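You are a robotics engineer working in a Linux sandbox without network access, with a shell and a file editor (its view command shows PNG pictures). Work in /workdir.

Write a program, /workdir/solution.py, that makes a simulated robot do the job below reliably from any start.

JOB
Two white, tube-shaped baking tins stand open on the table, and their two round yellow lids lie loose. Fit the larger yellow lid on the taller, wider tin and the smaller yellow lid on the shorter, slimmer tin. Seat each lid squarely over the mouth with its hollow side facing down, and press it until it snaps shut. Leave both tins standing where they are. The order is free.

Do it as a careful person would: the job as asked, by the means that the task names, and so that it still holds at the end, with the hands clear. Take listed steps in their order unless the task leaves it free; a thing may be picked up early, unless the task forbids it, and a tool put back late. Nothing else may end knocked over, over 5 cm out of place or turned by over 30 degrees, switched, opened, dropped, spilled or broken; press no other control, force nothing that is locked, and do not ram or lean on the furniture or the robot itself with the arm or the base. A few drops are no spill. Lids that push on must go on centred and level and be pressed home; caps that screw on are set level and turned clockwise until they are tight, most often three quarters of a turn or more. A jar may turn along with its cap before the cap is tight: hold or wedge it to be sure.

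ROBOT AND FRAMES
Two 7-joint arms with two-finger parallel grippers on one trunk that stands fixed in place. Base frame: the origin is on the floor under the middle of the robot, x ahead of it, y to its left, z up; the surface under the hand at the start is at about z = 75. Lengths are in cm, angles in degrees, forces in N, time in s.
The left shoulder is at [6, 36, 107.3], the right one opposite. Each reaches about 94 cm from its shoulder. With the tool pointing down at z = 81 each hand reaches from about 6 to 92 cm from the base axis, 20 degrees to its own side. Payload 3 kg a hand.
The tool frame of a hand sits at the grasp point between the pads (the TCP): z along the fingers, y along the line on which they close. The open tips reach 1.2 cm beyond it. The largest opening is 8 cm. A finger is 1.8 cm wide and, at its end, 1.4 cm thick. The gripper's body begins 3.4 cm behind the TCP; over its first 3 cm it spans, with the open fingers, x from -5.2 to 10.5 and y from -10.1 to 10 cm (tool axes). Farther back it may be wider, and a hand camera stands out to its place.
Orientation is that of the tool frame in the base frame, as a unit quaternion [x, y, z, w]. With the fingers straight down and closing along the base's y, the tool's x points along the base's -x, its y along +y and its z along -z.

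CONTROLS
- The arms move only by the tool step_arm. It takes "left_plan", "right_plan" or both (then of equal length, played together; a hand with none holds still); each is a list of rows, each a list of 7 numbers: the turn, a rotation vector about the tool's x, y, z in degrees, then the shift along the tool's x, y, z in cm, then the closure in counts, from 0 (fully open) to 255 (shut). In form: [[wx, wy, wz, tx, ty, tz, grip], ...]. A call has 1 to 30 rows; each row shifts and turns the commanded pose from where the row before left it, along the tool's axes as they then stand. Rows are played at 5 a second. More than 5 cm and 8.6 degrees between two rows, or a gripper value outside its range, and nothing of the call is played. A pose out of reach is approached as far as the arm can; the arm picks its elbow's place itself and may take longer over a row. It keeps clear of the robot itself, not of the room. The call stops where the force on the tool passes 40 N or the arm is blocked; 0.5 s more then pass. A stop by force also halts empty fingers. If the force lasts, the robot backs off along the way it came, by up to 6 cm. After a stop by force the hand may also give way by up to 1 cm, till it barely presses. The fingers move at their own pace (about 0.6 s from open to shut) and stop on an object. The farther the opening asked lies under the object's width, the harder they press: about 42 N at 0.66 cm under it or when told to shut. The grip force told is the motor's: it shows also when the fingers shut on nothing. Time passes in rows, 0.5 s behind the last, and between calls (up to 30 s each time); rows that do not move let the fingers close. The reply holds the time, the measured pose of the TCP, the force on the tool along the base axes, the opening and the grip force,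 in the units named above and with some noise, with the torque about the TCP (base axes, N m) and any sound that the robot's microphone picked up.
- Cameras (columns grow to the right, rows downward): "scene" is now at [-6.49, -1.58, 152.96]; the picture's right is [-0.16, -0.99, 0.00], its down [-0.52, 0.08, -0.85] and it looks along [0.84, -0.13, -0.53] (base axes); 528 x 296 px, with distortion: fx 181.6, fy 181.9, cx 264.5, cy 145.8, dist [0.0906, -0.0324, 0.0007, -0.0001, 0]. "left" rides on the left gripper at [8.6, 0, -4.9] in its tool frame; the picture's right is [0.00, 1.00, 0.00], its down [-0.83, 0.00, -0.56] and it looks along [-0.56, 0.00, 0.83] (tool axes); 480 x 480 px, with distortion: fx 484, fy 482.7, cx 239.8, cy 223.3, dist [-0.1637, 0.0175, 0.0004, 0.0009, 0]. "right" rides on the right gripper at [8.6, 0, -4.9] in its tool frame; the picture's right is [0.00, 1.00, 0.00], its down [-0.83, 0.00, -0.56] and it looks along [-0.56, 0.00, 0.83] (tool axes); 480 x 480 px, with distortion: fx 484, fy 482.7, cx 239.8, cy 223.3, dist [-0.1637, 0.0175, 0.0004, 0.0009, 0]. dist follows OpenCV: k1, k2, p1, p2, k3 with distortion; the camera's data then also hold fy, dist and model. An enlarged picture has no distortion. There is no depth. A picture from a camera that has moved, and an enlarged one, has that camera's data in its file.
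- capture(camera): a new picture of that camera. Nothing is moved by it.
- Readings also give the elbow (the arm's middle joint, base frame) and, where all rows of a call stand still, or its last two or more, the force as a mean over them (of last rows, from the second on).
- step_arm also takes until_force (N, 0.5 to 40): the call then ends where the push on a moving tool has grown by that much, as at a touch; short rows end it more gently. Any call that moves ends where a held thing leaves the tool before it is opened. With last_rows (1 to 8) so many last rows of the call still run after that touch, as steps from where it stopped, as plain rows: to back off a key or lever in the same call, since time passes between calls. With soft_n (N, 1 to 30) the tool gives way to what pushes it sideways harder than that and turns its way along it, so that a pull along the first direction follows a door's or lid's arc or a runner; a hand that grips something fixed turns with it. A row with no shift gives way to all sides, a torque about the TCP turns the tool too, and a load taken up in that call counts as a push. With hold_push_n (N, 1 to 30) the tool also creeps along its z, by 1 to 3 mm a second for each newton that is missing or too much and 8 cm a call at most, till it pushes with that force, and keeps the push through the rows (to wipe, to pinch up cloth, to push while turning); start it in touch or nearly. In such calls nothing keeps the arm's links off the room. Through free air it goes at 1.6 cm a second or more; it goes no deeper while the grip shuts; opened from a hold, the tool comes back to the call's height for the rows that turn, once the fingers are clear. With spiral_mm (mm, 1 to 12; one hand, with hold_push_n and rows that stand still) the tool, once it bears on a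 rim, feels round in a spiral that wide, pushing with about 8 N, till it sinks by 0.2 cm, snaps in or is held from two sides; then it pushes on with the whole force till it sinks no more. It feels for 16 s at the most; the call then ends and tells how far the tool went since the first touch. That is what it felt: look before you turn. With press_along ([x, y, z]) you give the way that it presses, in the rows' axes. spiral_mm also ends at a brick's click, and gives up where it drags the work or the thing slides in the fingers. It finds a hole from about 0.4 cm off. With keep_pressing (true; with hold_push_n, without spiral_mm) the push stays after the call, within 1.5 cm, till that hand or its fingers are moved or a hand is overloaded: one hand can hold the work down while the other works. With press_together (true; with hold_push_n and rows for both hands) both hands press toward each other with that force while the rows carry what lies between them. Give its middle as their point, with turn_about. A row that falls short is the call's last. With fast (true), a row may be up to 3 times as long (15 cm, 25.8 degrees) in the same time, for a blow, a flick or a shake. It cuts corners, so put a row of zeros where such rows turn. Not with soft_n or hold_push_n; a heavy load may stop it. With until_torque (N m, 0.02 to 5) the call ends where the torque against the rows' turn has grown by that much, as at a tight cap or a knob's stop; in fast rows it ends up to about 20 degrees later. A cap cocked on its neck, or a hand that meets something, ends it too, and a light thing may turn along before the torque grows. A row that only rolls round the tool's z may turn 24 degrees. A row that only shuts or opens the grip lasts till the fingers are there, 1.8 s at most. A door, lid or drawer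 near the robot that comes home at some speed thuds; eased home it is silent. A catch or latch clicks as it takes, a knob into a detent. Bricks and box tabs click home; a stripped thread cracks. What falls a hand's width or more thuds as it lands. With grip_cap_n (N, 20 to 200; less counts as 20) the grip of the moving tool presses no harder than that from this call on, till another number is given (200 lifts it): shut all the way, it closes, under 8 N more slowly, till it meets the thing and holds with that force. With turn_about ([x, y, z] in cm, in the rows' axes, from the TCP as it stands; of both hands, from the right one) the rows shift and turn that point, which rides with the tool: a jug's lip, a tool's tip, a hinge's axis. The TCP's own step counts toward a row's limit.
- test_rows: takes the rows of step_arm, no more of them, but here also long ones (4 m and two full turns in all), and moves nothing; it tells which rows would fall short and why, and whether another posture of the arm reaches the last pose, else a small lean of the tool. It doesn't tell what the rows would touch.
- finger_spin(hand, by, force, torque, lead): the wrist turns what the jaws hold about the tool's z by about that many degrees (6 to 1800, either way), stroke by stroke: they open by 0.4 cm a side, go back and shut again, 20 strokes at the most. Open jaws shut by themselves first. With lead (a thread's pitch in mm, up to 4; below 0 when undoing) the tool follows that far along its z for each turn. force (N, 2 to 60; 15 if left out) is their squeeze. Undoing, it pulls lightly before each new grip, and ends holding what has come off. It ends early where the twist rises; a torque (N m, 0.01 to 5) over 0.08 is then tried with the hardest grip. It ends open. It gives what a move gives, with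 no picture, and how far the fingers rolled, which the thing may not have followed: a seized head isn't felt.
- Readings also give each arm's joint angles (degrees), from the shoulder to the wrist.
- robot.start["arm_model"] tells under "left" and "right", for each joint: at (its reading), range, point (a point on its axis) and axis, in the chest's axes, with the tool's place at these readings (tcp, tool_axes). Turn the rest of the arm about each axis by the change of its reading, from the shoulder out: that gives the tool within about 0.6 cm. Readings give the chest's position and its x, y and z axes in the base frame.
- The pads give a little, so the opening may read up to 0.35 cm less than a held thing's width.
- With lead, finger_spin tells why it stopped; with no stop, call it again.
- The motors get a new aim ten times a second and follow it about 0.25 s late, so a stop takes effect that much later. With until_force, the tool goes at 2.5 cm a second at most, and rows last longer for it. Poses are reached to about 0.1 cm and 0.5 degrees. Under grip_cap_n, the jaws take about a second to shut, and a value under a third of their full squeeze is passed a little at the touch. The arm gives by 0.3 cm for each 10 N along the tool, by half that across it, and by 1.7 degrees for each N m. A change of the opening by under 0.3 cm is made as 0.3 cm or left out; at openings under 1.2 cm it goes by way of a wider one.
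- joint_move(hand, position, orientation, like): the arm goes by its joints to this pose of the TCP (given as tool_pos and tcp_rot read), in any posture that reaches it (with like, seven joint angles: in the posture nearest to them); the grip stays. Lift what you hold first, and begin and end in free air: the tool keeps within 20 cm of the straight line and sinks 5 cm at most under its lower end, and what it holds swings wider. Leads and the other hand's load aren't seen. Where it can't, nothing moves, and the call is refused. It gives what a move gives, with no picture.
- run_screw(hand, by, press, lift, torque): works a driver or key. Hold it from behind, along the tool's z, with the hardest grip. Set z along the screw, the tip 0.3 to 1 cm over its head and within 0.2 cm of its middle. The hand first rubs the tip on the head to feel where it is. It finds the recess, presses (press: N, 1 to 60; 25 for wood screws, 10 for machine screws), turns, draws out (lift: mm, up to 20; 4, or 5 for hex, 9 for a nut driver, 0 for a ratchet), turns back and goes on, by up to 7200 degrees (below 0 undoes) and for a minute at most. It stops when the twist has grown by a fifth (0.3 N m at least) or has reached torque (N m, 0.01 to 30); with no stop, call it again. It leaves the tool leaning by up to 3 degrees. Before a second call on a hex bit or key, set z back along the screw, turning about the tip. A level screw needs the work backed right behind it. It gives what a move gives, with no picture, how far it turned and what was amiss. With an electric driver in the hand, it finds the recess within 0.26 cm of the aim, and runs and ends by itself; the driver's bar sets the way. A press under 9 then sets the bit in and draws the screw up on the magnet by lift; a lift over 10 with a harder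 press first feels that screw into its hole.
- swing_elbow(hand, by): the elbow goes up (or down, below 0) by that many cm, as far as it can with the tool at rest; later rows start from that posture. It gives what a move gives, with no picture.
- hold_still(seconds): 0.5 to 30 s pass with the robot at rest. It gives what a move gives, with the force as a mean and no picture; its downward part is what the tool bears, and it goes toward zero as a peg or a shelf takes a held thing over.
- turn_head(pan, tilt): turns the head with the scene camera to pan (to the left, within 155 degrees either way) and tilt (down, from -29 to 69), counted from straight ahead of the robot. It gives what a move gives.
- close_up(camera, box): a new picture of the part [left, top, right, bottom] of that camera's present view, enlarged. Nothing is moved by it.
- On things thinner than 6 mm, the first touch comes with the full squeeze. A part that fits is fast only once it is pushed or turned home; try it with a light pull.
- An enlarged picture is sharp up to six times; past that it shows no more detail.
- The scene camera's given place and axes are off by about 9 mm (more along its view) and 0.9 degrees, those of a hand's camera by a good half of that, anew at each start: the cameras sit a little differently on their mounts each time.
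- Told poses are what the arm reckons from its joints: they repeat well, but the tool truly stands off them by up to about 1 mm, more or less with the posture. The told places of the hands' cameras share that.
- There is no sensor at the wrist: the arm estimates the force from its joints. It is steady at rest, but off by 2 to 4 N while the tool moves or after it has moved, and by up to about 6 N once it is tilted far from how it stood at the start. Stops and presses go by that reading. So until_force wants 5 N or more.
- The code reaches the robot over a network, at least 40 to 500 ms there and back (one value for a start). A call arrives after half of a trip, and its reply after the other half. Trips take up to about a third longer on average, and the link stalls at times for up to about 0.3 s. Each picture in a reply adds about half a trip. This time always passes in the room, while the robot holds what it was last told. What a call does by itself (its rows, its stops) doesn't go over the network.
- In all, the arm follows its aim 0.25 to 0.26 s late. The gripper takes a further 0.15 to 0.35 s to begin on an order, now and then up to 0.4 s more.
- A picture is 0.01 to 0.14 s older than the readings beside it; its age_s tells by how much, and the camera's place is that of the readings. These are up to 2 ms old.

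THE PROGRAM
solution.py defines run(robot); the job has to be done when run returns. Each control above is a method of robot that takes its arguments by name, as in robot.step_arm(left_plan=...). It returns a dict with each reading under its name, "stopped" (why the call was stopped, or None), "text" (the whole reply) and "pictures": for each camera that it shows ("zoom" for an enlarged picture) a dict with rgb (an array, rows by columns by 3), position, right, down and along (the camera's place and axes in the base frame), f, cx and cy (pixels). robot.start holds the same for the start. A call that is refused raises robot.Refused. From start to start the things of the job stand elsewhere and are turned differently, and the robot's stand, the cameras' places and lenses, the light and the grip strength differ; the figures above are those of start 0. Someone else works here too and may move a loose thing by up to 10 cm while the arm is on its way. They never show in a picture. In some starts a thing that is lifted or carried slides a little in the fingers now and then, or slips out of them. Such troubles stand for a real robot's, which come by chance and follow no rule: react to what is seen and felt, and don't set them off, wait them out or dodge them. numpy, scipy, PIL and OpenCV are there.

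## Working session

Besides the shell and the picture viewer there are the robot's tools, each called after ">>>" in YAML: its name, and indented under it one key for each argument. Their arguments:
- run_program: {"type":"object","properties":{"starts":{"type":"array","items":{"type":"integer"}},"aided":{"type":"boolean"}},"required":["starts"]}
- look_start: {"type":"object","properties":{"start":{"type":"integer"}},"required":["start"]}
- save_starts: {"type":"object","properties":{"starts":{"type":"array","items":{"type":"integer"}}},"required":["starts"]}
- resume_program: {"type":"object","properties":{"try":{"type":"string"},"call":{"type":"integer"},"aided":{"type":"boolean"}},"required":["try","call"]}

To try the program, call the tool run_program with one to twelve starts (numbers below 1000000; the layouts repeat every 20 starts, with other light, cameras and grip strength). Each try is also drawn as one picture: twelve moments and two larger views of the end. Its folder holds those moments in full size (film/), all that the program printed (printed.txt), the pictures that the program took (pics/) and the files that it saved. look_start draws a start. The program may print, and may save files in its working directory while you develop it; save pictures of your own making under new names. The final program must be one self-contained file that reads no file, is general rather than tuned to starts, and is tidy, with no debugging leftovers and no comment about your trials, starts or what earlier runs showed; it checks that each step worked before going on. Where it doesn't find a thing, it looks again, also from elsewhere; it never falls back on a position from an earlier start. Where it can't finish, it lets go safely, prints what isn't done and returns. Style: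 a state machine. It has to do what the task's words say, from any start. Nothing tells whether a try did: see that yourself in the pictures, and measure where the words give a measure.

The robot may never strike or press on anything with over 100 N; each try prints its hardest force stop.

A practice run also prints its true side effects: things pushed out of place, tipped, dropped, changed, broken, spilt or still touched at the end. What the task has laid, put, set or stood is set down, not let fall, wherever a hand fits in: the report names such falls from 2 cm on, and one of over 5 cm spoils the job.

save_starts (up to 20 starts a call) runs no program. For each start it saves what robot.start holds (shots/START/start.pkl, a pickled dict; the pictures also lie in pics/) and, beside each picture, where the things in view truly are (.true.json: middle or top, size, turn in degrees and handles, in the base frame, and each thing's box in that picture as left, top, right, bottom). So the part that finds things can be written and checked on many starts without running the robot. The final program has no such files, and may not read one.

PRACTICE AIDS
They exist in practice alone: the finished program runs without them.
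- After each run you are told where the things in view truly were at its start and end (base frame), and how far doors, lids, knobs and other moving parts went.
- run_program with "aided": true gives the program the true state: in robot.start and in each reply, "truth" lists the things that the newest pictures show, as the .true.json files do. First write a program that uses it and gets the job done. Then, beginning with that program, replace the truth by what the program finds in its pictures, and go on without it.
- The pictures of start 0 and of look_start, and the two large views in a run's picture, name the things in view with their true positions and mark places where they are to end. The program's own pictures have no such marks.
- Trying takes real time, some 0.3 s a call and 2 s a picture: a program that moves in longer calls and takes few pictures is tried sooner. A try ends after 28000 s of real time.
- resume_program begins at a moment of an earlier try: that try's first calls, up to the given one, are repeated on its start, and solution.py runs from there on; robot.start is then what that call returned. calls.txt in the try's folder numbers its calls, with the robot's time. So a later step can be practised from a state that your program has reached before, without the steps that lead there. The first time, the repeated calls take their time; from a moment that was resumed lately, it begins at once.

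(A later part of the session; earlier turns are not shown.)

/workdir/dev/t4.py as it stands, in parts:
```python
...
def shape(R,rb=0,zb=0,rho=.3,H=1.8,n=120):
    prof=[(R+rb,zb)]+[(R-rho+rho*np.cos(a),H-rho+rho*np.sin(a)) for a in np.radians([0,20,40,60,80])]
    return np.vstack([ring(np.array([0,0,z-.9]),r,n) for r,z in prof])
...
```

```bash
cd /workdir && sed -n 305,450p src/d_job.py
```

```text
    def crown_pose(self, yaw, back):
        """The pose in which the fingertips pass just under the lid's top, this far behind its middle."""
        return Pose(self.lid_top + (TIP - 0.15) * UP - back * heading(yaw), yaw, 0)

    def grasp_poses(self, yaw, tilt):
        """The pose in which the lid is held, and others that the hand needs room for."""
        if self.kind is LARGE:
            return [self.crown_pose(yaw + turn, back) for turn, back in ((0, 1.15), (-FACET / 3, 2.7), (FACET / 3, 0))]
        depth = bringing(lowest_tip(tilt), self.lid_top - (LID_HEIGHT - 0.25) * UP, yaw, tilt).place[2]
        return [bringing([0, 0, 0.55], self.lid_top, yaw, tilt).at(depth)]

    def grasp(self):
        """Feel the lid's top, take hold of it and check the hold."""
        arm, kind = self.arm, self.kind
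        poses = self.easiest(self.approaches(self.grasp_poses, self.lid, [0] if kind is LARGE else [0, 6, 12, 18]), 8.0)
        if poses is None or lean_of(self.lid) > 2 * LEVEL or self.misses > 1:
            return State.DRAG
        _, yaw, tilt = hold = poses[0]
        arm.travel(hold.at(TRAVEL))
        arm.descend(hold.shifted(5.5 * UP))
        view, expected = arm.look(), self.lid
        lid = fit_lid(view, view.yellowness(), kind, expected, [1, 1, 0.3, 3, 3], reaches=(0.8, 0.4, 0.2, 0.1))
        if lid.support < 0.55 or apart(lid.pose, expected) > 1:
            return State.MEASURE_LID
        self.lid = lid.pose
        top = self.feel_top(yaw, tilt)
        if top is None:
            return State.PINCH
        if top > TABLE + LID_HEIGHT + 0.4:
            return State.DRAG
        self.lid = np.r_[self.lid[:2], top - LID_HEIGHT / 2, 0, 0]
        self.misses += 1
        if kind is LARGE:
            self.take_by_crown(yaw)
        else:
            self.take_by_skirt(yaw, tilt)
        self.note_hold(self.lid)
        self.origin = arm.aim
        if not self.holding():
            return State.RECOVER
        self.misses = 0
        return State.CARRY

    def feel_top(self, yaw, tilt):
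        """The height of the lid's top by touch, or None where the fingers sink into its hollow."""
        arm = self.arm
        tip = lowest_tip(tilt)
        pose = bringing(tip, self.lid_top - 0.8 * heading(yaw), yaw, tilt)
        arm.closure = 200
        arm.descend(pose.shifted(1.0 * UP))
        touched = arm.move(pose.shifted(-1.0 * UP), step=0.2, until_force=5)
        top = (arm.place + arm.rotation @ tip)[2]
        arm.move(pose.shifted(1.0 * UP))
        return top if touched and top > self.lid[2] + 0.2 else None

    def take_by_crown(self, yaw):
        """The large lid is wider than the jaws: they rest on its shoulder and take its crown just behind the middle.

        How near the middle they get depends on how the crown's facets lie, so they try at several yaws.
        """
        arm = self.arm
        yaws = [yaw - FACET / 3, yaw, yaw + FACET / 3]
        arm.closure = OPEN
        arm.move(self.crown_pose(yaws[0], 2.7).shifted(UP), step=0.5)
        arm.descend(self.crown_pose(yaws[0], 2.7), step=0.4)
        best = min(yaws, key=self.slide_up)
        if best != yaws[-1]:
            self.slide_up(best)
        eased = arm.aim.shifted(-0.2 * heading(best))
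        arm.move(eased, eased.shifted(-0.35 * UP))
        arm.grip(16)
        arm.grip(16)

    def slide_up(self, yaw):
        """Slide the open jaws up to the crown, which centres it; tell how far ahead of them its middle stays."""
        arm = self.arm
        arm.move(*(self.crown_pose(yaw, back).shifted(-0.7 * arm.error[2] * UP) for back in (2.2, 1.15)), step=0.3)
        view, expected = arm.look(), self.lid + np.r_[0.3 * heading(yaw), 0, 0]
        lid = fit_lid(view, view.yellowness(), LARGE, expected, [1, 1, 0.1, 0.3, 0.3], reaches=(0.6, 0.3, 0.1, 0.1))
        if lid.support < 0.5:
            raise Interrupted("the lid isn't between the jaws")
        self.lid[:2] = lid.pose[:2]
        return (self.lid[:3] - arm.place) @ heading(yaw)

    def take_by_skirt(self, yaw, tilt):
        arm, (hold,) = self.arm, self.grasp_poses(yaw, tilt)
        arm.grip(OPEN)
        arm.move(hold.shifted(2.5 * UP))
        arm.descend(hold.shifted(-arm.error), step=0.5)
        arm.grip(60)
        arm.grip(60)

    def seating(self, yaw, lean, outside, height):
        """The pose that holds the lid at a lean, its near edge this far outside the rim and this high over it."""
        centre, axis = self.held
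        backward = np.array([1.0, 0, 0]) - axis[0] * axis
        edge = centre + self.kind.radius * backward / np.linalg.norm(backward) - LID_HEIGHT / 2 * axis
        tilt = lean - np.degrees(np.arctan2(axis[0], -axis[2]))
        return bringing(edge, self.tin - (self.kind.radius + outside) * heading(yaw) + height * UP, yaw, tilt)

    def hook_way(self):
        """The yaw and the lid's lean for putting it on, or None."""
        arm, posts = self.arm, self.posts(own_tin=False)
        ways = product(range(-110, 111, 10), np.arange(HOOK_TILT, 30, 1.0))
        for turn, lean in sorted(ways, key=lambda way: abs(way[0]) + 4 * way[1]):
            yaw = arm.bearing(self.tin) + turn
            poses = [self.seating(yaw, lean, -0.3, height) for height in (HOVER, -1.3)]
            if all(map(arm.reaches, poses)) and clearance(arm.hull(poses, 8.0), posts) > 0.5:
                return yaw, lean
        return None

    def see_held_lid(self, view):
        """The pose of the lid in the fingers, where it may have slid, or None."""
        arm, yellow = self.arm, view.yellowness()
        centre, axis = self.held
        prior = pose_from(arm.place + arm.rotation @ centre, arm.rotation @ axis)
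        fits = [fit_lid(view, yellow, self.kind, prior, [0.6, 0.6, 0.3, 3, 3], reaches=(0.8, 0.4, 0.2, 0.1, 0.1))]
        fits += [fit_patch(view, yellow, self.kind, border, prior, [1, 1, 1, 10, 10])
                 for border in yellow_patches(view, yellow)[:1]]
        best = fits[0] if fits[0].support > fits[-1].support - 0.1 else fits[-1]
        return best.pose if best.support > 0.5 and np.linalg.norm(best.pose[:3] - prior[:3]) < 3 else None

    def carry(self):
        """Bring the lid over the tin and see both in one picture, till they are in line."""
        arm = self.arm
        way = self.hook_way()
        if way is None:
            return State.PUT_DOWN
        hover = self.seating(*way, HOOK_GAP, HOVER)
        if apart(hover.place, arm.place) > 2:
            level = max(hover.place[2], LARGE.rim + 5.5)
            arm.move(arm.aim.at(level), hover.at(level), step=3.0)
        arm.move(hover, step=2.0)
        view = arm.look()
        lid = self.see_held_lid(view)
        if lid is None or not self.holding():
            return State.RECOVER
        self.note_hold(lid)
        hidden = cv2.convexHull(view.project(posed(lid_points(self.kind) * 1.06, lid)).astype(np.int32))
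        clear = cv2.fillConvexPoly(np.ones(view.rgb.shape[:2], np.float32), hidden, 0)
        mouth = fit_mouth(view, self.kind, self.tin, 1.5, clear=clear)
        if mouth is None:
            del self.measured[self.kind]
            return State.PUT_DOWN
        self.tins[self.kind] = mouth.centre
        return State.SEAT if apart(self.seating(*way, HOOK_GAP, HOVER).place, hover.place) < 1.0 else State.CARRY
```

```bash
cd /workdir && cat src/c_arm.py; cat dev/wrap.py; ls runs/077_start603 runs/077_start603/pics | head -80
```

```text
# ---------------------------------------------------------------- moving

OPEN, AJAR, SHUT = 0, 185, 255
CAMERA = np.array([8.6, 0.0, -4.9])     # in the tool frame
TIP = 1.2                               # how far the fingers reach beyond the TCP
WRIST = 20.7                            # how far the wrist lies behind it
TRAVEL = 96.0                           # a height of the TCP that passes over all on the table


class Interrupted(Exception):
    """A move ended for another reason than a touch that was asked for."""


class Pose(namedtuple("Pose", "place yaw tilt")):
    """The fingers point down, raised toward the yaw by the tilt; the camera rides behind them and looks that way."""

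    @property
    def rotation(self):
        ahead, tilt = heading(self.yaw), np.radians(self.tilt)
        z = np.sin(tilt) * ahead - np.cos(tilt) * UP
        x = -np.cos(tilt) * ahead - np.sin(tilt) * UP
        return np.column_stack([x, np.cross(z, x), z])

    def shifted(self, by):
        return self._replace(place=self.place + by)

    def at(self, z):
        return self._replace(place=at_height(self.place, z))


def bringing(tool_point, target, yaw, tilt):
    """The pose that brings a point that rides with the tool to a target."""
    pose = Pose(np.asarray(target, float), yaw, tilt)
    return pose.shifted(-pose.rotation @ tool_point)


def lowest_tip(tilt):
    """The point of the fingertips, in the tool frame, that comes down first."""
    return np.array([0.85 * np.sign(tilt), 0, TIP])


def viewing(target, yaw, tilt, distance, angle=31.0):
    """The pose from which the hand's camera sees a target at an angle off the fingers' direction."""
    sight = np.array([-np.sin(np.radians(angle)), 0, np.cos(np.radians(angle))])
    return bringing(CAMERA + distance * sight, target, yaw, tilt)


def shell(*spans):
    """Points on the faces of a box."""
    grid = np.stack(np.meshgrid(*[np.linspace(a, b, int((b - a) / 1.2) + 2) for a, b in spans], indexing="ij"), -1)
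    outer = np.ones(grid.shape[:3], bool)
    outer[1:-1, 1:-1, 1:-1] = False
    return grid[outer]


BODY = np.vstack([shell((-3.2, 3.2), (-10.2, 10.2), (-10, -3.4)), shell((-5.3, 5), (-5.5, 5.5), (-16, -5.5)),
                  shell((3, 10.6), (-3, 3), (-12, -3.4)), shell((-5, 5), (-5, 5), (-27, -16))])
FINGER = shell((-1.1, 1.1), (0, 2.6), (-3.4, TIP))
FOREARM = np.array([[back, aside, 0.4 * max(back - 5, 0) - 6]
                    for back in range(-6, 17, 2) for aside in range(-10, 11, 2)])
Post = namedtuple("Post", "centre radius top")


def clearance(points, posts):
    """The least room between some points and some upright round things."""
    return min((np.maximum(np.linalg.norm(points[:, :2] - post.centre[:2], axis=1) - post.radius,
                           points[:, 2] - post.top).min() for post in posts), default=np.inf)


class Arm:
    def __init__(self, robot, side):
        self.robot, self.side = robot, side
        self.sign = 1 if side == "left" else -1
        self.shoulder = np.array(robot.start["chest position"]) + [6, 36 * self.sign, 0]
        self.mount = np.zeros(6)
        self.closure = OPEN
        self.snapped = False
        self.bumps = []
        self.reply = robot.start
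        self.aim = Pose(self.place, 0.0, 0.0)
        self.aim_here()

    @property
    def place(self):
        return np.array(self.reply[self.side + "_tool_pos"])

    @property
    def rotation(self):
        return Rotation.from_quat(self.reply[self.side + "_tcp_rot"]).as_matrix()

    @property
    def width(self):
        return self.reply[self.side + "_width"]

    @property
    def squeeze(self):
        return self.reply[self.side + "_grip_force"]

    @property
    def error(self):
        """How far the hand stands off its aim."""
        return self.place - self.aim.place

    def bearing(self, point):
        return yaw_of(point[:2] - self.shoulder[:2])

    def forearm_end(self, pose):
        """The joint that lies beside the wrist, on the side of the shoulder."""
        z = pose.rotation[:, 2]
        wrist = pose.place - WRIST * z
        inward = self.shoulder - wrist - ((self.shoulder - wrist) @ z) * z
        return wrist + 8.8 * inward / np.linalg.norm(inward)

    def reaches(self, pose):
        """Whether a pose is within the length of upper arm and forearm, with a little to spare."""
        return np.linalg.norm(self.forearm_end(pose) - self.shoulder) < 70.9

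    def can_follow(self, poses):
        """Whether the joints allow these poses, one after the other."""
        reply = self.robot.test_rows(**{self.side + "_plan": self.rows(poses, 50.0, 25.0)})
        return "every row is in reach" in reply["text"]

    def turns(self, step):
        """How far the wrist lets the hand turn away from its bearing."""
        return [self.sign * turn for turn in range(-200, 111, step)]

    def hull(self, poses, opening):
        """Points on the hand and on the underside of the forearm in some poses."""
        finger, points = FINGER + [0, opening / 2, 0], []
        for pose in poses:
            joint = self.forearm_end(pose)
            back = -heading(self.bearing(joint))
            points += [np.vstack([BODY, finger, finger * [1, -1, 1]]) @ pose.rotation.T + pose.place,
                       FOREARM @ [back, np.cross(UP, back), UP] + joint]
        return np.vstack(points)

    def aim_here(self):
        """Take the measured pose as the commanded one, as the robot does after a stop."""
        self.aim_rotation = rotation = self.rotation
        yaw = self.aim.yaw + (yaw_of(rotation[:, 1]) - 90 - self.aim.yaw + 180) % 360 - 180
        tilt = np.degrees(np.arctan2(rotation[:, 2] @ heading(yaw), -rotation[2, 2]))
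        self.aim = Pose(self.place, yaw, tilt)

    def play(self, rows, **options):
        """Play rows; tell whether they ended at the touch that was asked for."""
        for first in range(0, len(rows), 30):
            self.reply = self.robot.step_arm(**{self.side + "_plan": rows[first:first + 30]}, **options)
            self.snapped |= any(line.startswith("heard") and "snap" in line for line in self.reply["text"].split("\n"))
            if self.reply["stopped"]:
                self.aim_here()
                if "as was asked" in self.reply["stopped"]:
                    return True
                raise Interrupted(self.reply["stopped"])
        return False

    def rows(self, poses, step, turn):
        """The rows that lead from the aim through some poses in straight lines."""
        rows, place, rotation = [], self.aim.place, self.aim_rotation
        for start, goal in zip([self.aim, *poses], poses):
            angle = np.hypot(goal.yaw - start.yaw, goal.tilt - start.tilt)
            count = int(max(np.linalg.norm(goal.place - start.place) / step, angle / turn)) + 1
            for share in np.arange(1, count + 1) / count:
                pose = Pose(*(a + (b - a) * share for a, b in zip(start, goal)))
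                twist = Rotation.from_matrix(rotation.T @ pose.rotation).as_rotvec(degrees=True)
                rows.append([*twist.tolist(), *(rotation.T @ (pose.place - place)).tolist(), self.closure])
                place, rotation = pose.place, pose.rotation
        return rows

    def move(self, *poses, step=4.0, turn=7.5, **options):
        """Go through poses; tell whether a touch ended the move."""
        rows = self.rows(poses, step, turn)
        self.aim, self.aim_rotation = poses[-1], poses[-1].rotation
        touched = self.play(rows, **options)
        if not touched and np.linalg.norm(self.error) > 2.0:
            self.aim_here()
            self.bumps.append(poses[-1])
            raise Interrupted("the hand fell short of its aim")
        return touched

    def descend(self, pose, step=1.0):
        """Go down to a pose that should be free, feeling for anything in the way."""
        try:
            if self.move(pose, step=step, until_force=8):
                raise Interrupted("the hand met something on its way down")
        except Interrupted:
            self.bumps.append(pose)
            raise

    def has_bumped(self, pose):
        """Whether the hand has been held up on its way to a pose like this one."""
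        return any(apart(pose.place, bump.place) < 5 and heading(pose.yaw) @ heading(bump.yaw) > 0.5
                   for bump in self.bumps)

    def travel(self, pose):
        """Go up, across and down to a pose that lies above the tins."""
        level = max(TRAVEL, min(pose.place[2], self.aim.place[2]))
        stops = [self.aim.at(level)] if self.aim.place[2] < level - 0.1 else []
        if pose.place[2] < level:
            stops.append(pose.at(level))
        self.move(*stops, pose)

    def grip(self, closure):
        self.closure = closure
        self.play([[0, 0, 0, 0, 0, 0, closure]] * 2)

    def park(self):
        """Stand aside, out of the head's view of the table."""
        pose = Pose(np.array([48, 52 * self.sign, 110.0]), 0.0, 0.0)
        if np.linalg.norm(pose.place - self.aim.place) > 1:
            self.travel(pose)

    def look(self):
        return View(self.robot.capture(camera=self.side)["pictures"][self.side], self.mount)

    def look_closely(self, target, radius):
        """An enlarged picture of what lies within a radius of a target."""
        view = self.look()
        size = np.array(view.rgb.shape[1::-1]) - 1.0
        half = min(radius * view.scale(target), size.min() / 2)
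        middle = np.clip(view.project(target), half, size - half)
        box = np.r_[middle - half, middle + half].tolist()
        return View(self.robot.close_up(camera=self.side, box=box)["pictures"]["zoom"], self.mount)




# ======== dev wrapper
import builtins,pickle,traceback
OUT=open('out.txt','w')
def print(*a): builtins.print(*a,file=OUT,flush=True)
np.set_printoptions(precision=2,suppress=True,linewidth=170)
def _things(T):
    out={}
    if not T: return out
    if isinstance(T,dict):
        L=[]
        for v in T.values():
            if isinstance(v,list): L+=v
            elif isinstance(v,dict): L+=v.get('things',[])
        T=L
    for t in T:
        if 'size' not in t: continue
        if t['name']=='cocoa tin': out['T']=t
        if 'powder tin' in t['name']: out['t']=t
        if t['name']=='lid' and max(t['size'])>8.3: out['L']=t
        if t['name']=='lid' and 6.6<max(t['size'])<7.1: out['l']=t
    return out
class Spy:
    def __init__(s,robot):
        s.r=robot;s.start=robot.start;s.Refused=robot.Refused;s.log=[];s.state='';s.n=0;s.T={};s.notes=[];s.last=robot.start
    def __getattr__(s,name):
        def call(**k):
            assert s.n<800,'too many calls'
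            r=getattr(s.r,name)(**k);s.n+=1
            if 'left_tool_pos' in r: s.last=r
            if name=='test_rows': s.notes+=[] if 'every row' in r['text'] else ['x']
            if name in('capture','close_up'):
                s.T.update(_things(r.get('truth')))
                s.log.append(dict(tag=f'{len(s.log):02d}{s.state}',cam=k['camera'],pic=list(r['pictures'].values())[-1] if name=='close_up' else r['pictures'][k['camera']],truth=r.get('truth'),state={a:b for a,b in s.last.items() if a not in('pictures','truth','text')}))
            for l in r['text'].split('\n'):
                if l.startswith('heard'): s.notes.append(l[7:30])
            if r.get('stopped'): s.notes.append('touch' if 'asked' in r['stopped'] else r['stopped'][17:70])
            return r
        return call
def _wrap(st):
    f=getattr(Job,st.name.lower(),None)
    if f is None: return
    def g(self):
        sp=self.robot;sp.state=st.name;n0=sp.n;nxt=None
        try:
            nxt=f(self);return nxt
        finally:
            k=self.kind;a=self.arm;tk,lk=('T','L') if k is LARGE else ('t','l');x=''
            if st.name in('SURVEY','SEARCH','MEASURE_TIN','CARRY') and k in self.tins:
                x+=f' tin {self.tin[:2]}'+(f' e{self.tin[:2]-sp.T[tk]["centre"][:2]}' if tk in sp.T else '')
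            if st.name in('SURVEY','SEARCH','MEASURE_LID','GRASP','INSPECT','STAND_UP') and self.lid is not None:
                x+=f' lid {self.lid[:3]} {lean_of(self.lid):.0f}'+(f' e{self.lid[:3]-sp.T[lk]["centre"]} {sp.T[lk]["tilt"]}' if lk in sp.T and st.name!='SURVEY' else '')
            if st.name in('GRASP','CARRY','PINCH') and self.held is not None:
                x+=f' held {self.held[0]} {np.degrees(self.held[1][:2]).round(1)} w{a.width} g{a.squeeze} y{a.aim.yaw:.0f} t{a.aim.tilt:.0f}'
                if st.name=='CARRY' and lk in sp.T: x+=f' e{a.rotation.T@(a.place+a.rotation@self.held[0]-sp.T[lk]["centre"])} {sp.T[lk]["tilt"]}'
            if st.name=='DRAG': x+=f' from {self.lid[:2]} to {a.aim.place[:2]} y{a.aim.yaw:.0f} t{a.aim.tilt:.0f}'
            if st.name not in('CHOOSE','PLAN'): print(f'{n0}/{len(sp.log)} {tk}{a.side[0]} {st.name}>{nxt and nxt.name}{x}',*sp.notes)
            sp.notes.clear()
    setattr(Job,st.name.lower(),g)
for _s in State: _wrap(_s)
def run(robot):
    sp=Spy(robot)
    try: Job(sp).run()
    except Exception: print(traceback.format_exc())
    print('time',sp.last['time'])
    pickle.dump(sp.log,open('log.pkl','wb'))
    for e in sp.log: cv2.imwrite(e['tag']+'.png',e['pic']['rgb'][:,:,::-1])
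runs/077_start603:
calls.txt
film
film.png
pics
printed.txt
solution.py

runs/077_start603/pics:
000_left.json
000_left.png
000_right.json
000_right.png
000_scene.json
000_scene.png
004_scene.json
004_scene.png
005_zoom.json
005_zoom.png
007_right.json
007_right.png
010_right.json
010_right.png
011_zoom.json
011_zoom.png
013_right.json
013_right.png
014_zoom.json
014_zoom.png
017_right.json
017_right.png
018_zoom.json
018_zoom.png
020_right.json
020_right.png
025_right.json
025_right.png
033_right.json
033_right.png
036_right.json
036_right.png
038_right.json
038_right.png
051_scene.json
051_scene.png
052_zoom.json
052_zoom.png
055_right.json
055_right.png
060_right.json
060_right.png
069_right.json
069_right.png
071_right.json
071_right.png
073_right.json
073_right.png
086_scene.json
086_scene.png
087_zoom.json
087_zoom.png
090_right.json
090_right.png
103_scene.json
103_scene.png
104_zoom.json
104_zoom.png
106_right.json
106_right.png
111_right.json
111_right.png
119_right.json
119_right.png
121_right.json
121_right.png
123_right.json
123_right.png
126_right.json
126_right.png
137_scene.json
```

```bash
cd /workdir && cut -c1-200 runs/077_start603/calls.txt | sed -n 1,215p | awk '{print substr($0,1,110)}' | grep -v "test_rows" | head -220
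```

```text
1 1.2 s step_arm
2 2.4 s step_arm
3 3.7 s turn_head
4 3.8 s capture
5 4.0 s close_up
6 8.0 s step_arm
7 8.1 s capture
8 10.4 s step_arm
9 10.5 s capture
10 10.7 s close_up
11 14.2 s step_arm
12 14.4 s capture
13 14.6 s close_up
14 16.7 s step_arm
15 16.8 s capture
16 17.0 s close_up
17 19.3 s step_arm
18 19.4 s capture
20 21.0 s step_arm
21 26.5 s step_arm
22 26.6 s capture
23 29.2 s step_arm
24 31.3 s step_arm
25 32.1 s step_arm
26 34.0 s step_arm
27 35.2 s step_arm
28 37.0 s step_arm
29 37.1 s capture
30 39.0 s step_arm
31 39.2 s capture
32 41.3 s step_arm
33 41.4 s capture
34 42.5 s step_arm
35 44.1 s step_arm
36 45.2 s step_arm
37 46.7 s step_arm
38 47.7 s step_arm
39 48.9 s step_arm
40 50.1 s step_arm
41 55.3 s step_arm
42 56.4 s turn_head
43 56.5 s capture
44 56.7 s close_up
45 62.5 s step_arm
46 62.6 s capture
48 64.2 s step_arm
49 69.8 s step_arm
50 69.9 s capture
51 72.4 s step_arm
52 75.0 s step_arm
53 76.0 s step_arm
54 77.5 s step_arm
55 78.7 s step_arm
56 80.5 s step_arm
57 80.7 s capture
58 82.8 s step_arm
59 82.9 s capture
60 85.0 s step_arm
61 85.1 s capture
62 86.2 s step_arm
63 87.8 s step_arm
64 88.8 s step_arm
65 90.6 s step_arm
66 91.6 s step_arm
67 93.2 s step_arm
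68 94.4 s step_arm
69 98.8 s step_arm
70 100.0 s turn_head
71 100.2 s capture
72 100.3 s close_up
73 105.6 s step_arm
74 105.8 s capture
75 110.4 s step_arm
77 117.0 s step_arm
78 123.8 s step_arm
79 126.9 s step_arm
80 130.9 s step_arm
81 132.3 s step_arm
82 136.2 s step_arm
83 137.3 s turn_head
84 137.4 s capture
85 137.6 s close_up
86 142.7 s step_arm
87 142.8 s capture
89 144.4 s step_arm
90 149.9 s step_arm
91 150.1 s capture
92 152.6 s step_arm
93 154.7 s step_arm
94 155.5 s step_arm
95 156.9 s step_arm
96 158.2 s step_arm
97 160.0 s step_arm
98 160.1 s capture
99 162.2 s step_arm
100 162.3 s capture
101 164.4 s step_arm
102 164.5 s capture
103 166.6 s step_arm
104 166.7 s capture
105 167.8 s step_arm
106 169.8 s step_arm
107 170.8 s step_arm
108 173.1 s step_arm
109 174.1 s step_arm
110 175.5 s step_arm
111 176.7 s step_arm
112 181.5 s step_arm
113 182.6 s turn_head
114 182.7 s capture
115 182.9 s close_up
116 188.7 s step_arm
117 188.8 s capture
119 190.3 s step_arm
120 195.9 s step_arm
121 196.0 s capture
122 198.6 s step_arm
123 201.0 s step_arm
124 202.0 s step_arm
125 203.4 s step_arm
126 204.6 s step_arm
127 206.4 s step_arm
128 206.6 s capture
129 208.7 s step_arm
130 208.8 s capture
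131 211.1 s step_arm
132 211.2 s capture
133 213.3 s step_arm
134 213.4 s capture
135 214.5 s step_arm
136 216.2 s step_arm
137 217.2 s step_arm
138 219.0 s step_arm
139 220.0 s step_arm
140 221.2 s step_arm
141 222.4 s step_arm
142 226.9 s step_arm
143 228.0 s turn_head
144 228.1 s capture
145 228.3 s close_up
146 233.3 s step_arm
147 233.4 s capture
149 235.0 s step_arm
150 240.6 s step_arm
151 240.7 s capture
152 243.2 s step_arm
153 245.4 s step_arm
154 246.2 s step_arm
155 247.7 s step_arm
156 248.9 s step_arm
157 250.7 s step_arm
158 250.8 s capture
159 252.9 s step_arm
160 253.1 s capture
161 255.2 s step_arm
162 255.3 s capture
163 257.4 s step_arm
164 257.6 s capture
165 258.7 s step_arm
166 260.1 s step_arm
167 261.1 s step_arm
168 265.2 s step_arm
169 266.2 s step_arm
170 267.6 s step_arm
171 268.8 s step_arm
172 273.2 s step_arm
173 274.3 s turn_head
174 274.4 s capture
175 274.6 s close_up
176 279.1 s step_arm
177 279.3 s capture
178 284.1 s step_arm
179 285.6 s turn_head
180 285.7 s capture
181 285.9 s close_up
182 291.0 s step_arm
183 291.1 s capture
184 296.6 s step_arm
185 298.0 s turn_head
186 298.1 s capture
187 298.3 s close_up
188 302.7 s step_arm
189 302.8 s capture
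190 307.6 s step_arm
191 309.1 s turn_head
192 309.2 s capture
193 309.4 s close_up
194 313.9 s step_arm
195 314.0 s capture
196 318.9 s step_arm
197 320.3 s turn_head
198 320.4 s capture
199 320.6 s close_up
200 325.7 s step_arm
201 325.8 s capture
202 330.5 s step_arm
203 331.9 s turn_head
204 332.1 s capture
205 332.2 s close_up
206 336.7 s step_arm
207 336.9 s capture
208 342.3 s step_arm
209 343.7 s turn_head
210 343.8 s capture
211 344.0 s close_up
212 348.4 s step_arm
213 348.5 s capture
214 353.5 s step_arm
215 354.9 s turn_head
```

```bash
cd /workdir && ls runs/077_start603/pics/*.png | xargs -n1 basename | tr '\n' ' '; echo; ls runs/077_start609/pics/*.png | xargs -n1 basename | tr '\n' ' '; cat dev/mont.py; ls dev
```

```text
000_left.png 000_right.png 000_scene.png 004_scene.png 005_zoom.png 007_right.png 010_right.png 011_zoom.png 013_right.png 014_zoom.png 017_right.png 018_zoom.png 020_right.png 025_right.png 033_right.png 036_right.png 038_right.png 051_scene.png 052_zoom.png 055_right.png 060_right.png 069_right.png 071_right.png 073_right.png 086_scene.png 087_zoom.png 090_right.png 103_scene.png 104_zoom.png 106_right.png 111_right.png 119_right.png 121_right.png 123_right.png 126_right.png 137_scene.png 138_zoom.png 140_right.png 145_right.png 153_right.png 155_right.png 157_right.png 159_right.png 170_scene.png 171_zoom.png 173_right.png 178_right.png 185_right.png 187_right.png 190_right.png 192_right.png 203_scene.png 204_zoom.png 206_right.png 209_scene.png 210_zoom.png 212_right.png 215_scene.png 216_zoom.png 218_right.png 221_scene.png 222_zoom.png 224_right.png 227_scene.png 228_zoom.png 230_right.png 233_scene.png 234_zoom.png 236_right.png 239_scene.png 240_zoom.png 242_right.png 245_scene.png 246_zoom.png 248_right.png 251_scene.png 252_zoom.png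 254_right.png 257_scene.png 258_zoom.png 260_right.png 263_scene.png 264_zoom.png 266_right.png 268_right.png 269_zoom.png 271_right.png 272_zoom.png 274_right.png 275_zoom.png 277_right.png 282_right.png 293_right.png 299_right.png 301_right.png 302_zoom.png 309_right.png 310_zoom.png 
000_left.png 000_right.png 000_scene.png 005_scene.png 006_zoom.png 008_left.png 011_left.png 012_zoom.png 015_left.png 016_zoom.png 018_left.png 019_zoom.png 022_left.png 027_left.png 036_left.png 038_left.png 041_left.png 043_left.png 056_scene.png 057_zoom.png 060_left.png 072_scene.png 073_zoom.png 075_left.png 088_scene.png 089_zoom.png 091_left.png 103_scene.png 104_zoom.png 106_left.png 117_scene.png 118_zoom.png 120_left.png 131_scene.png 132_zoom.png 134_left.png 145_scene.png 146_zoom.png 148_left.png 152_left.png 174_scene.png 175_zoom.png 177_left.png 181_left.png 197_left.png 205_left.png 209_left.png 225_left.png 233_left.png 235_left.png 239_left.png 253_scene.png 254_zoom.png 256_left.png 260_left.png 275_left.png 283_left.png 285_left.png 289_left.png 304_left.png 312_left.png 316_left.png 331_left.png 339_left.png 341_left.png 345_left.png 360_left.png 367_left.png 369_left.png 374_left.png 389_left.png 396_left.png 407_scene.png 408_zoom.png 410_left.png 414_left.png 429_left.png 436_left.png 438_left.png 442_left.png 448_scene.png 449_zoom.png 451_right.png 453_right.png 454_zoom.png 456_right.png 457_zoom.png 459_right.png 460_zoom.png 462_right.png 466_right.png 482_scene.png 483_zoom.png 485_right.png 489_right.png 503_right.png 511_right.png 518_scene.png 519_zoom.png 521_right.png 525_right.png 540_scene.png 541_zoom.png 543_right.png 547_right.png 561_right.png 569_right.png 576_scene.png 577_zoom.png 579_right.png 583_right.png 594_right.png 599_right.png 601_right.png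 602_zoom.png 609_right.png 610_zoom.png import sys,cv2,numpy as np
# mont.py out cols size files...
out,cols,sz=sys.argv[1],int(sys.argv[2]),int(sys.argv[3]);fs=sys.argv[4:]
ims=[]
for f in fs:
    a=cv2.imread(f)
    if a is None: a=np.zeros((sz,sz,3),np.uint8)
    k=sz/max(a.shape[:2]);a=cv2.resize(a,None,fx=k,fy=k,interpolation=cv2.INTER_AREA if k<1 else cv2.INTER_CUBIC)
    c=np.zeros((sz,sz,3),np.uint8);c[:a.shape[0],:a.shape[1]]=a[:sz,:sz]
    t='/'.join(f.split('/')[-2:])[-34:]
    cv2.putText(c,t,(3,14),0,.45,(0,0,0),3);cv2.putText(c,t,(3,14),0,.45,(255,255,255),1);ims.append(c)
while len(ims)%cols: ims.append(np.zeros_like(ims[0]))
cv2.imwrite(out,np.vstack([np.hstack(ims[i:i+cols]) for i in range(0,len(ims),cols)]))
brief.sh
build.sh
data.py
e1.py
e10.py
e11.py
e12.py
e13.py
e14.py
e15.py
e16.py
e17.py
e18.py
e2.py
e3.py
e4.py
e5.py
e6.py
e7.py
e8.py
e9.py
final_070.py
kin.py
lib0.py
lib1.py
mk_resume.py
mock.py
mont.py
show.sh
sub.py
t1.py
t2.py
t3.py
t4.py
t5.py
t6.py
t7.py
t8.py
tin.sh
u1.py
u2.py
u3.py
u4.py
u5.py
v0.py
v9.py
w1.py
w2.py
w3.py
wrap.py
x1.py
x2.py
x3.py
x4.py
x5.py
x6.py
x7.py
x8.py
x9.py
y1.py
z1.py
z2.py
z3.py
z4.py
z5.py
z6.py
z7.py
```

```bash
cd /workdir/runs/077_start603/pics && python3 ../../../dev/mont.py /workdir/m603.png 4 400 005_zoom.png 052_zoom.png 087_zoom.png 104_zoom.png 138_zoom.png 171_zoom.png 204_zoom.png 206_right.png 038_right.png 073_right.png 126_right.png 192_right.png
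```

```text
(no output)
```

View /workdir/m603.png

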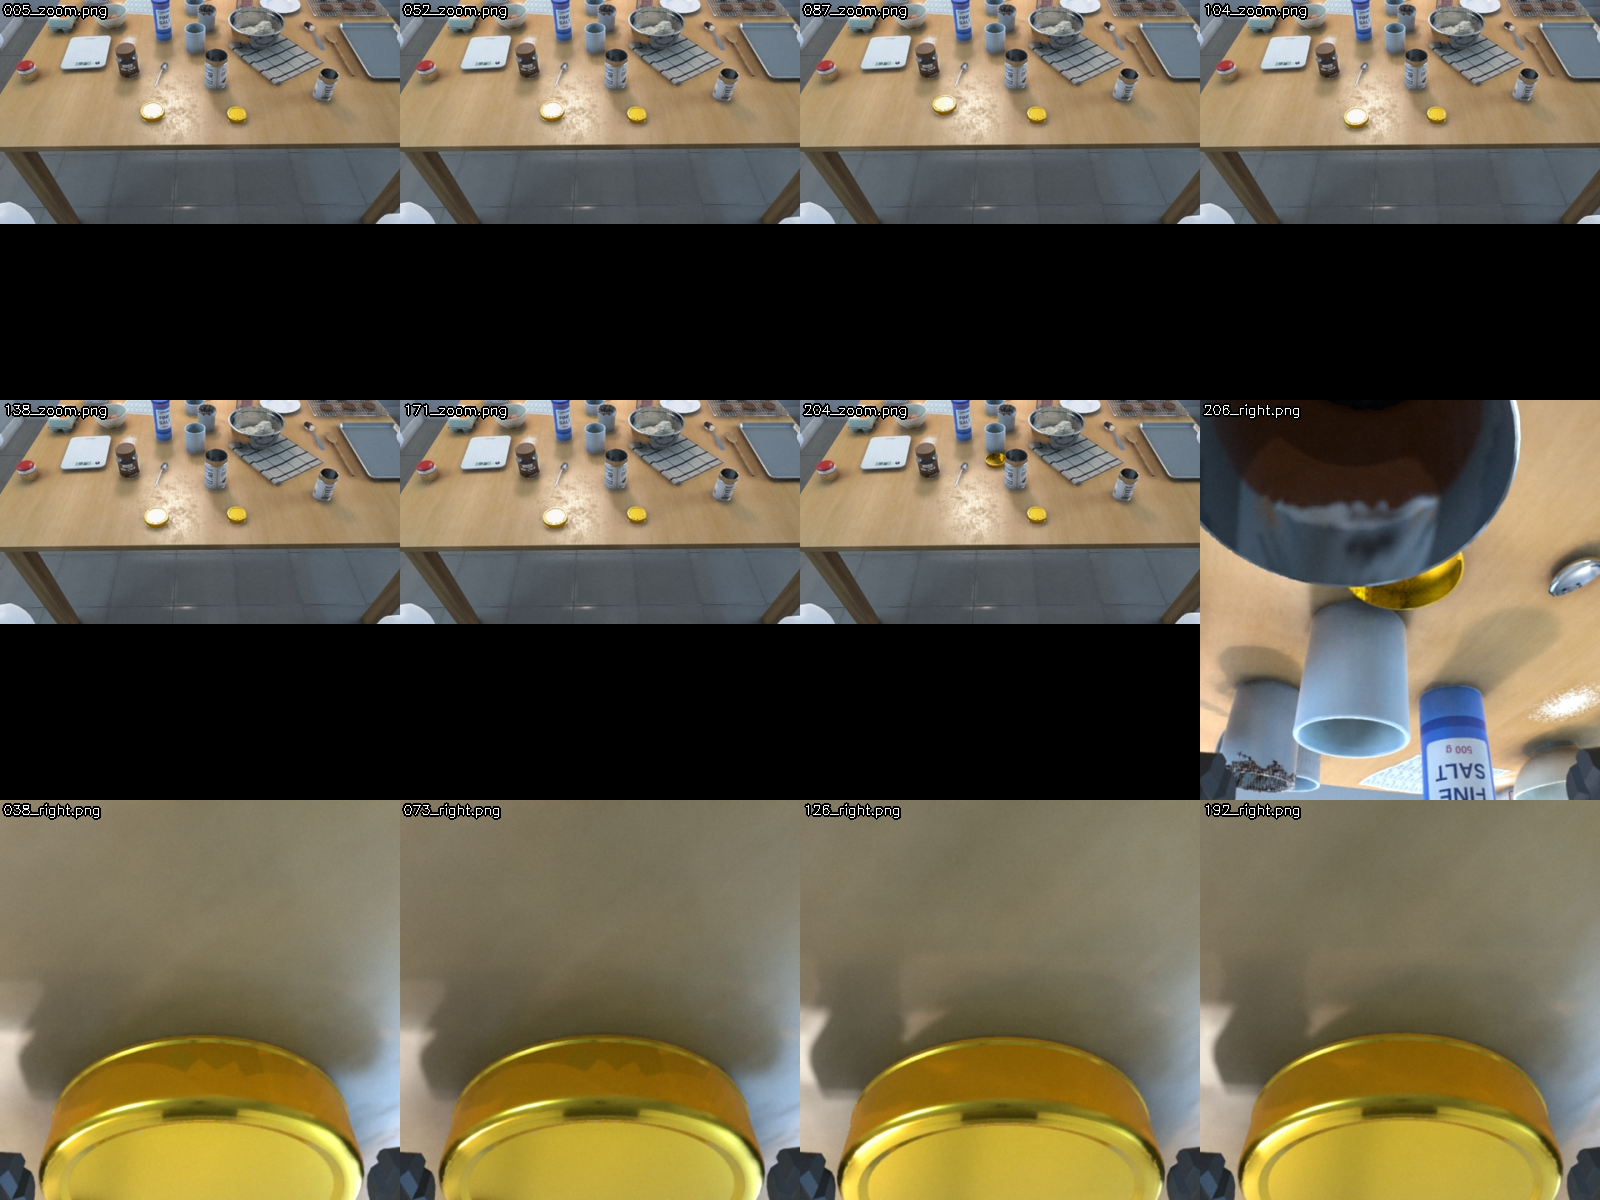

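```bash
cd /workdir/runs/077_start609/pics && python3 - <<'E'
import cv2,numpy as np
fs='006 057 073 089 104 118 132 146 175 254 408 449'.split()
ims=[]
for f in fs:
    a=cv2.imread(f+'_zoom.png');h,w=a.shape[:2]
    a=a[int(h*.05):int(h*.7),int(w*.2):int(w*.65)];a=cv2.resize(a,(400,324));cv2.putText(a,f,(3,16),0,.6,(0,0,255),2);ims.append(a)
cv2.imwrite('/workdir/m609a.png',np.vstack([np.hstack(ims[i:i+4]) for i in range(0,12,4)]))
E
python3 ../../../dev/mont.py /workdir/m609b.png 6 270 $(for n in 148 152 177 181 197 205 209 225 233 235 239 256 260 275 283 285 289 304 312 316 331 339 341 345 360 367 369 374 389 396 410 414 429 436 438 442; do echo ${n}_left.png; done)
```

```text
(no output)
```

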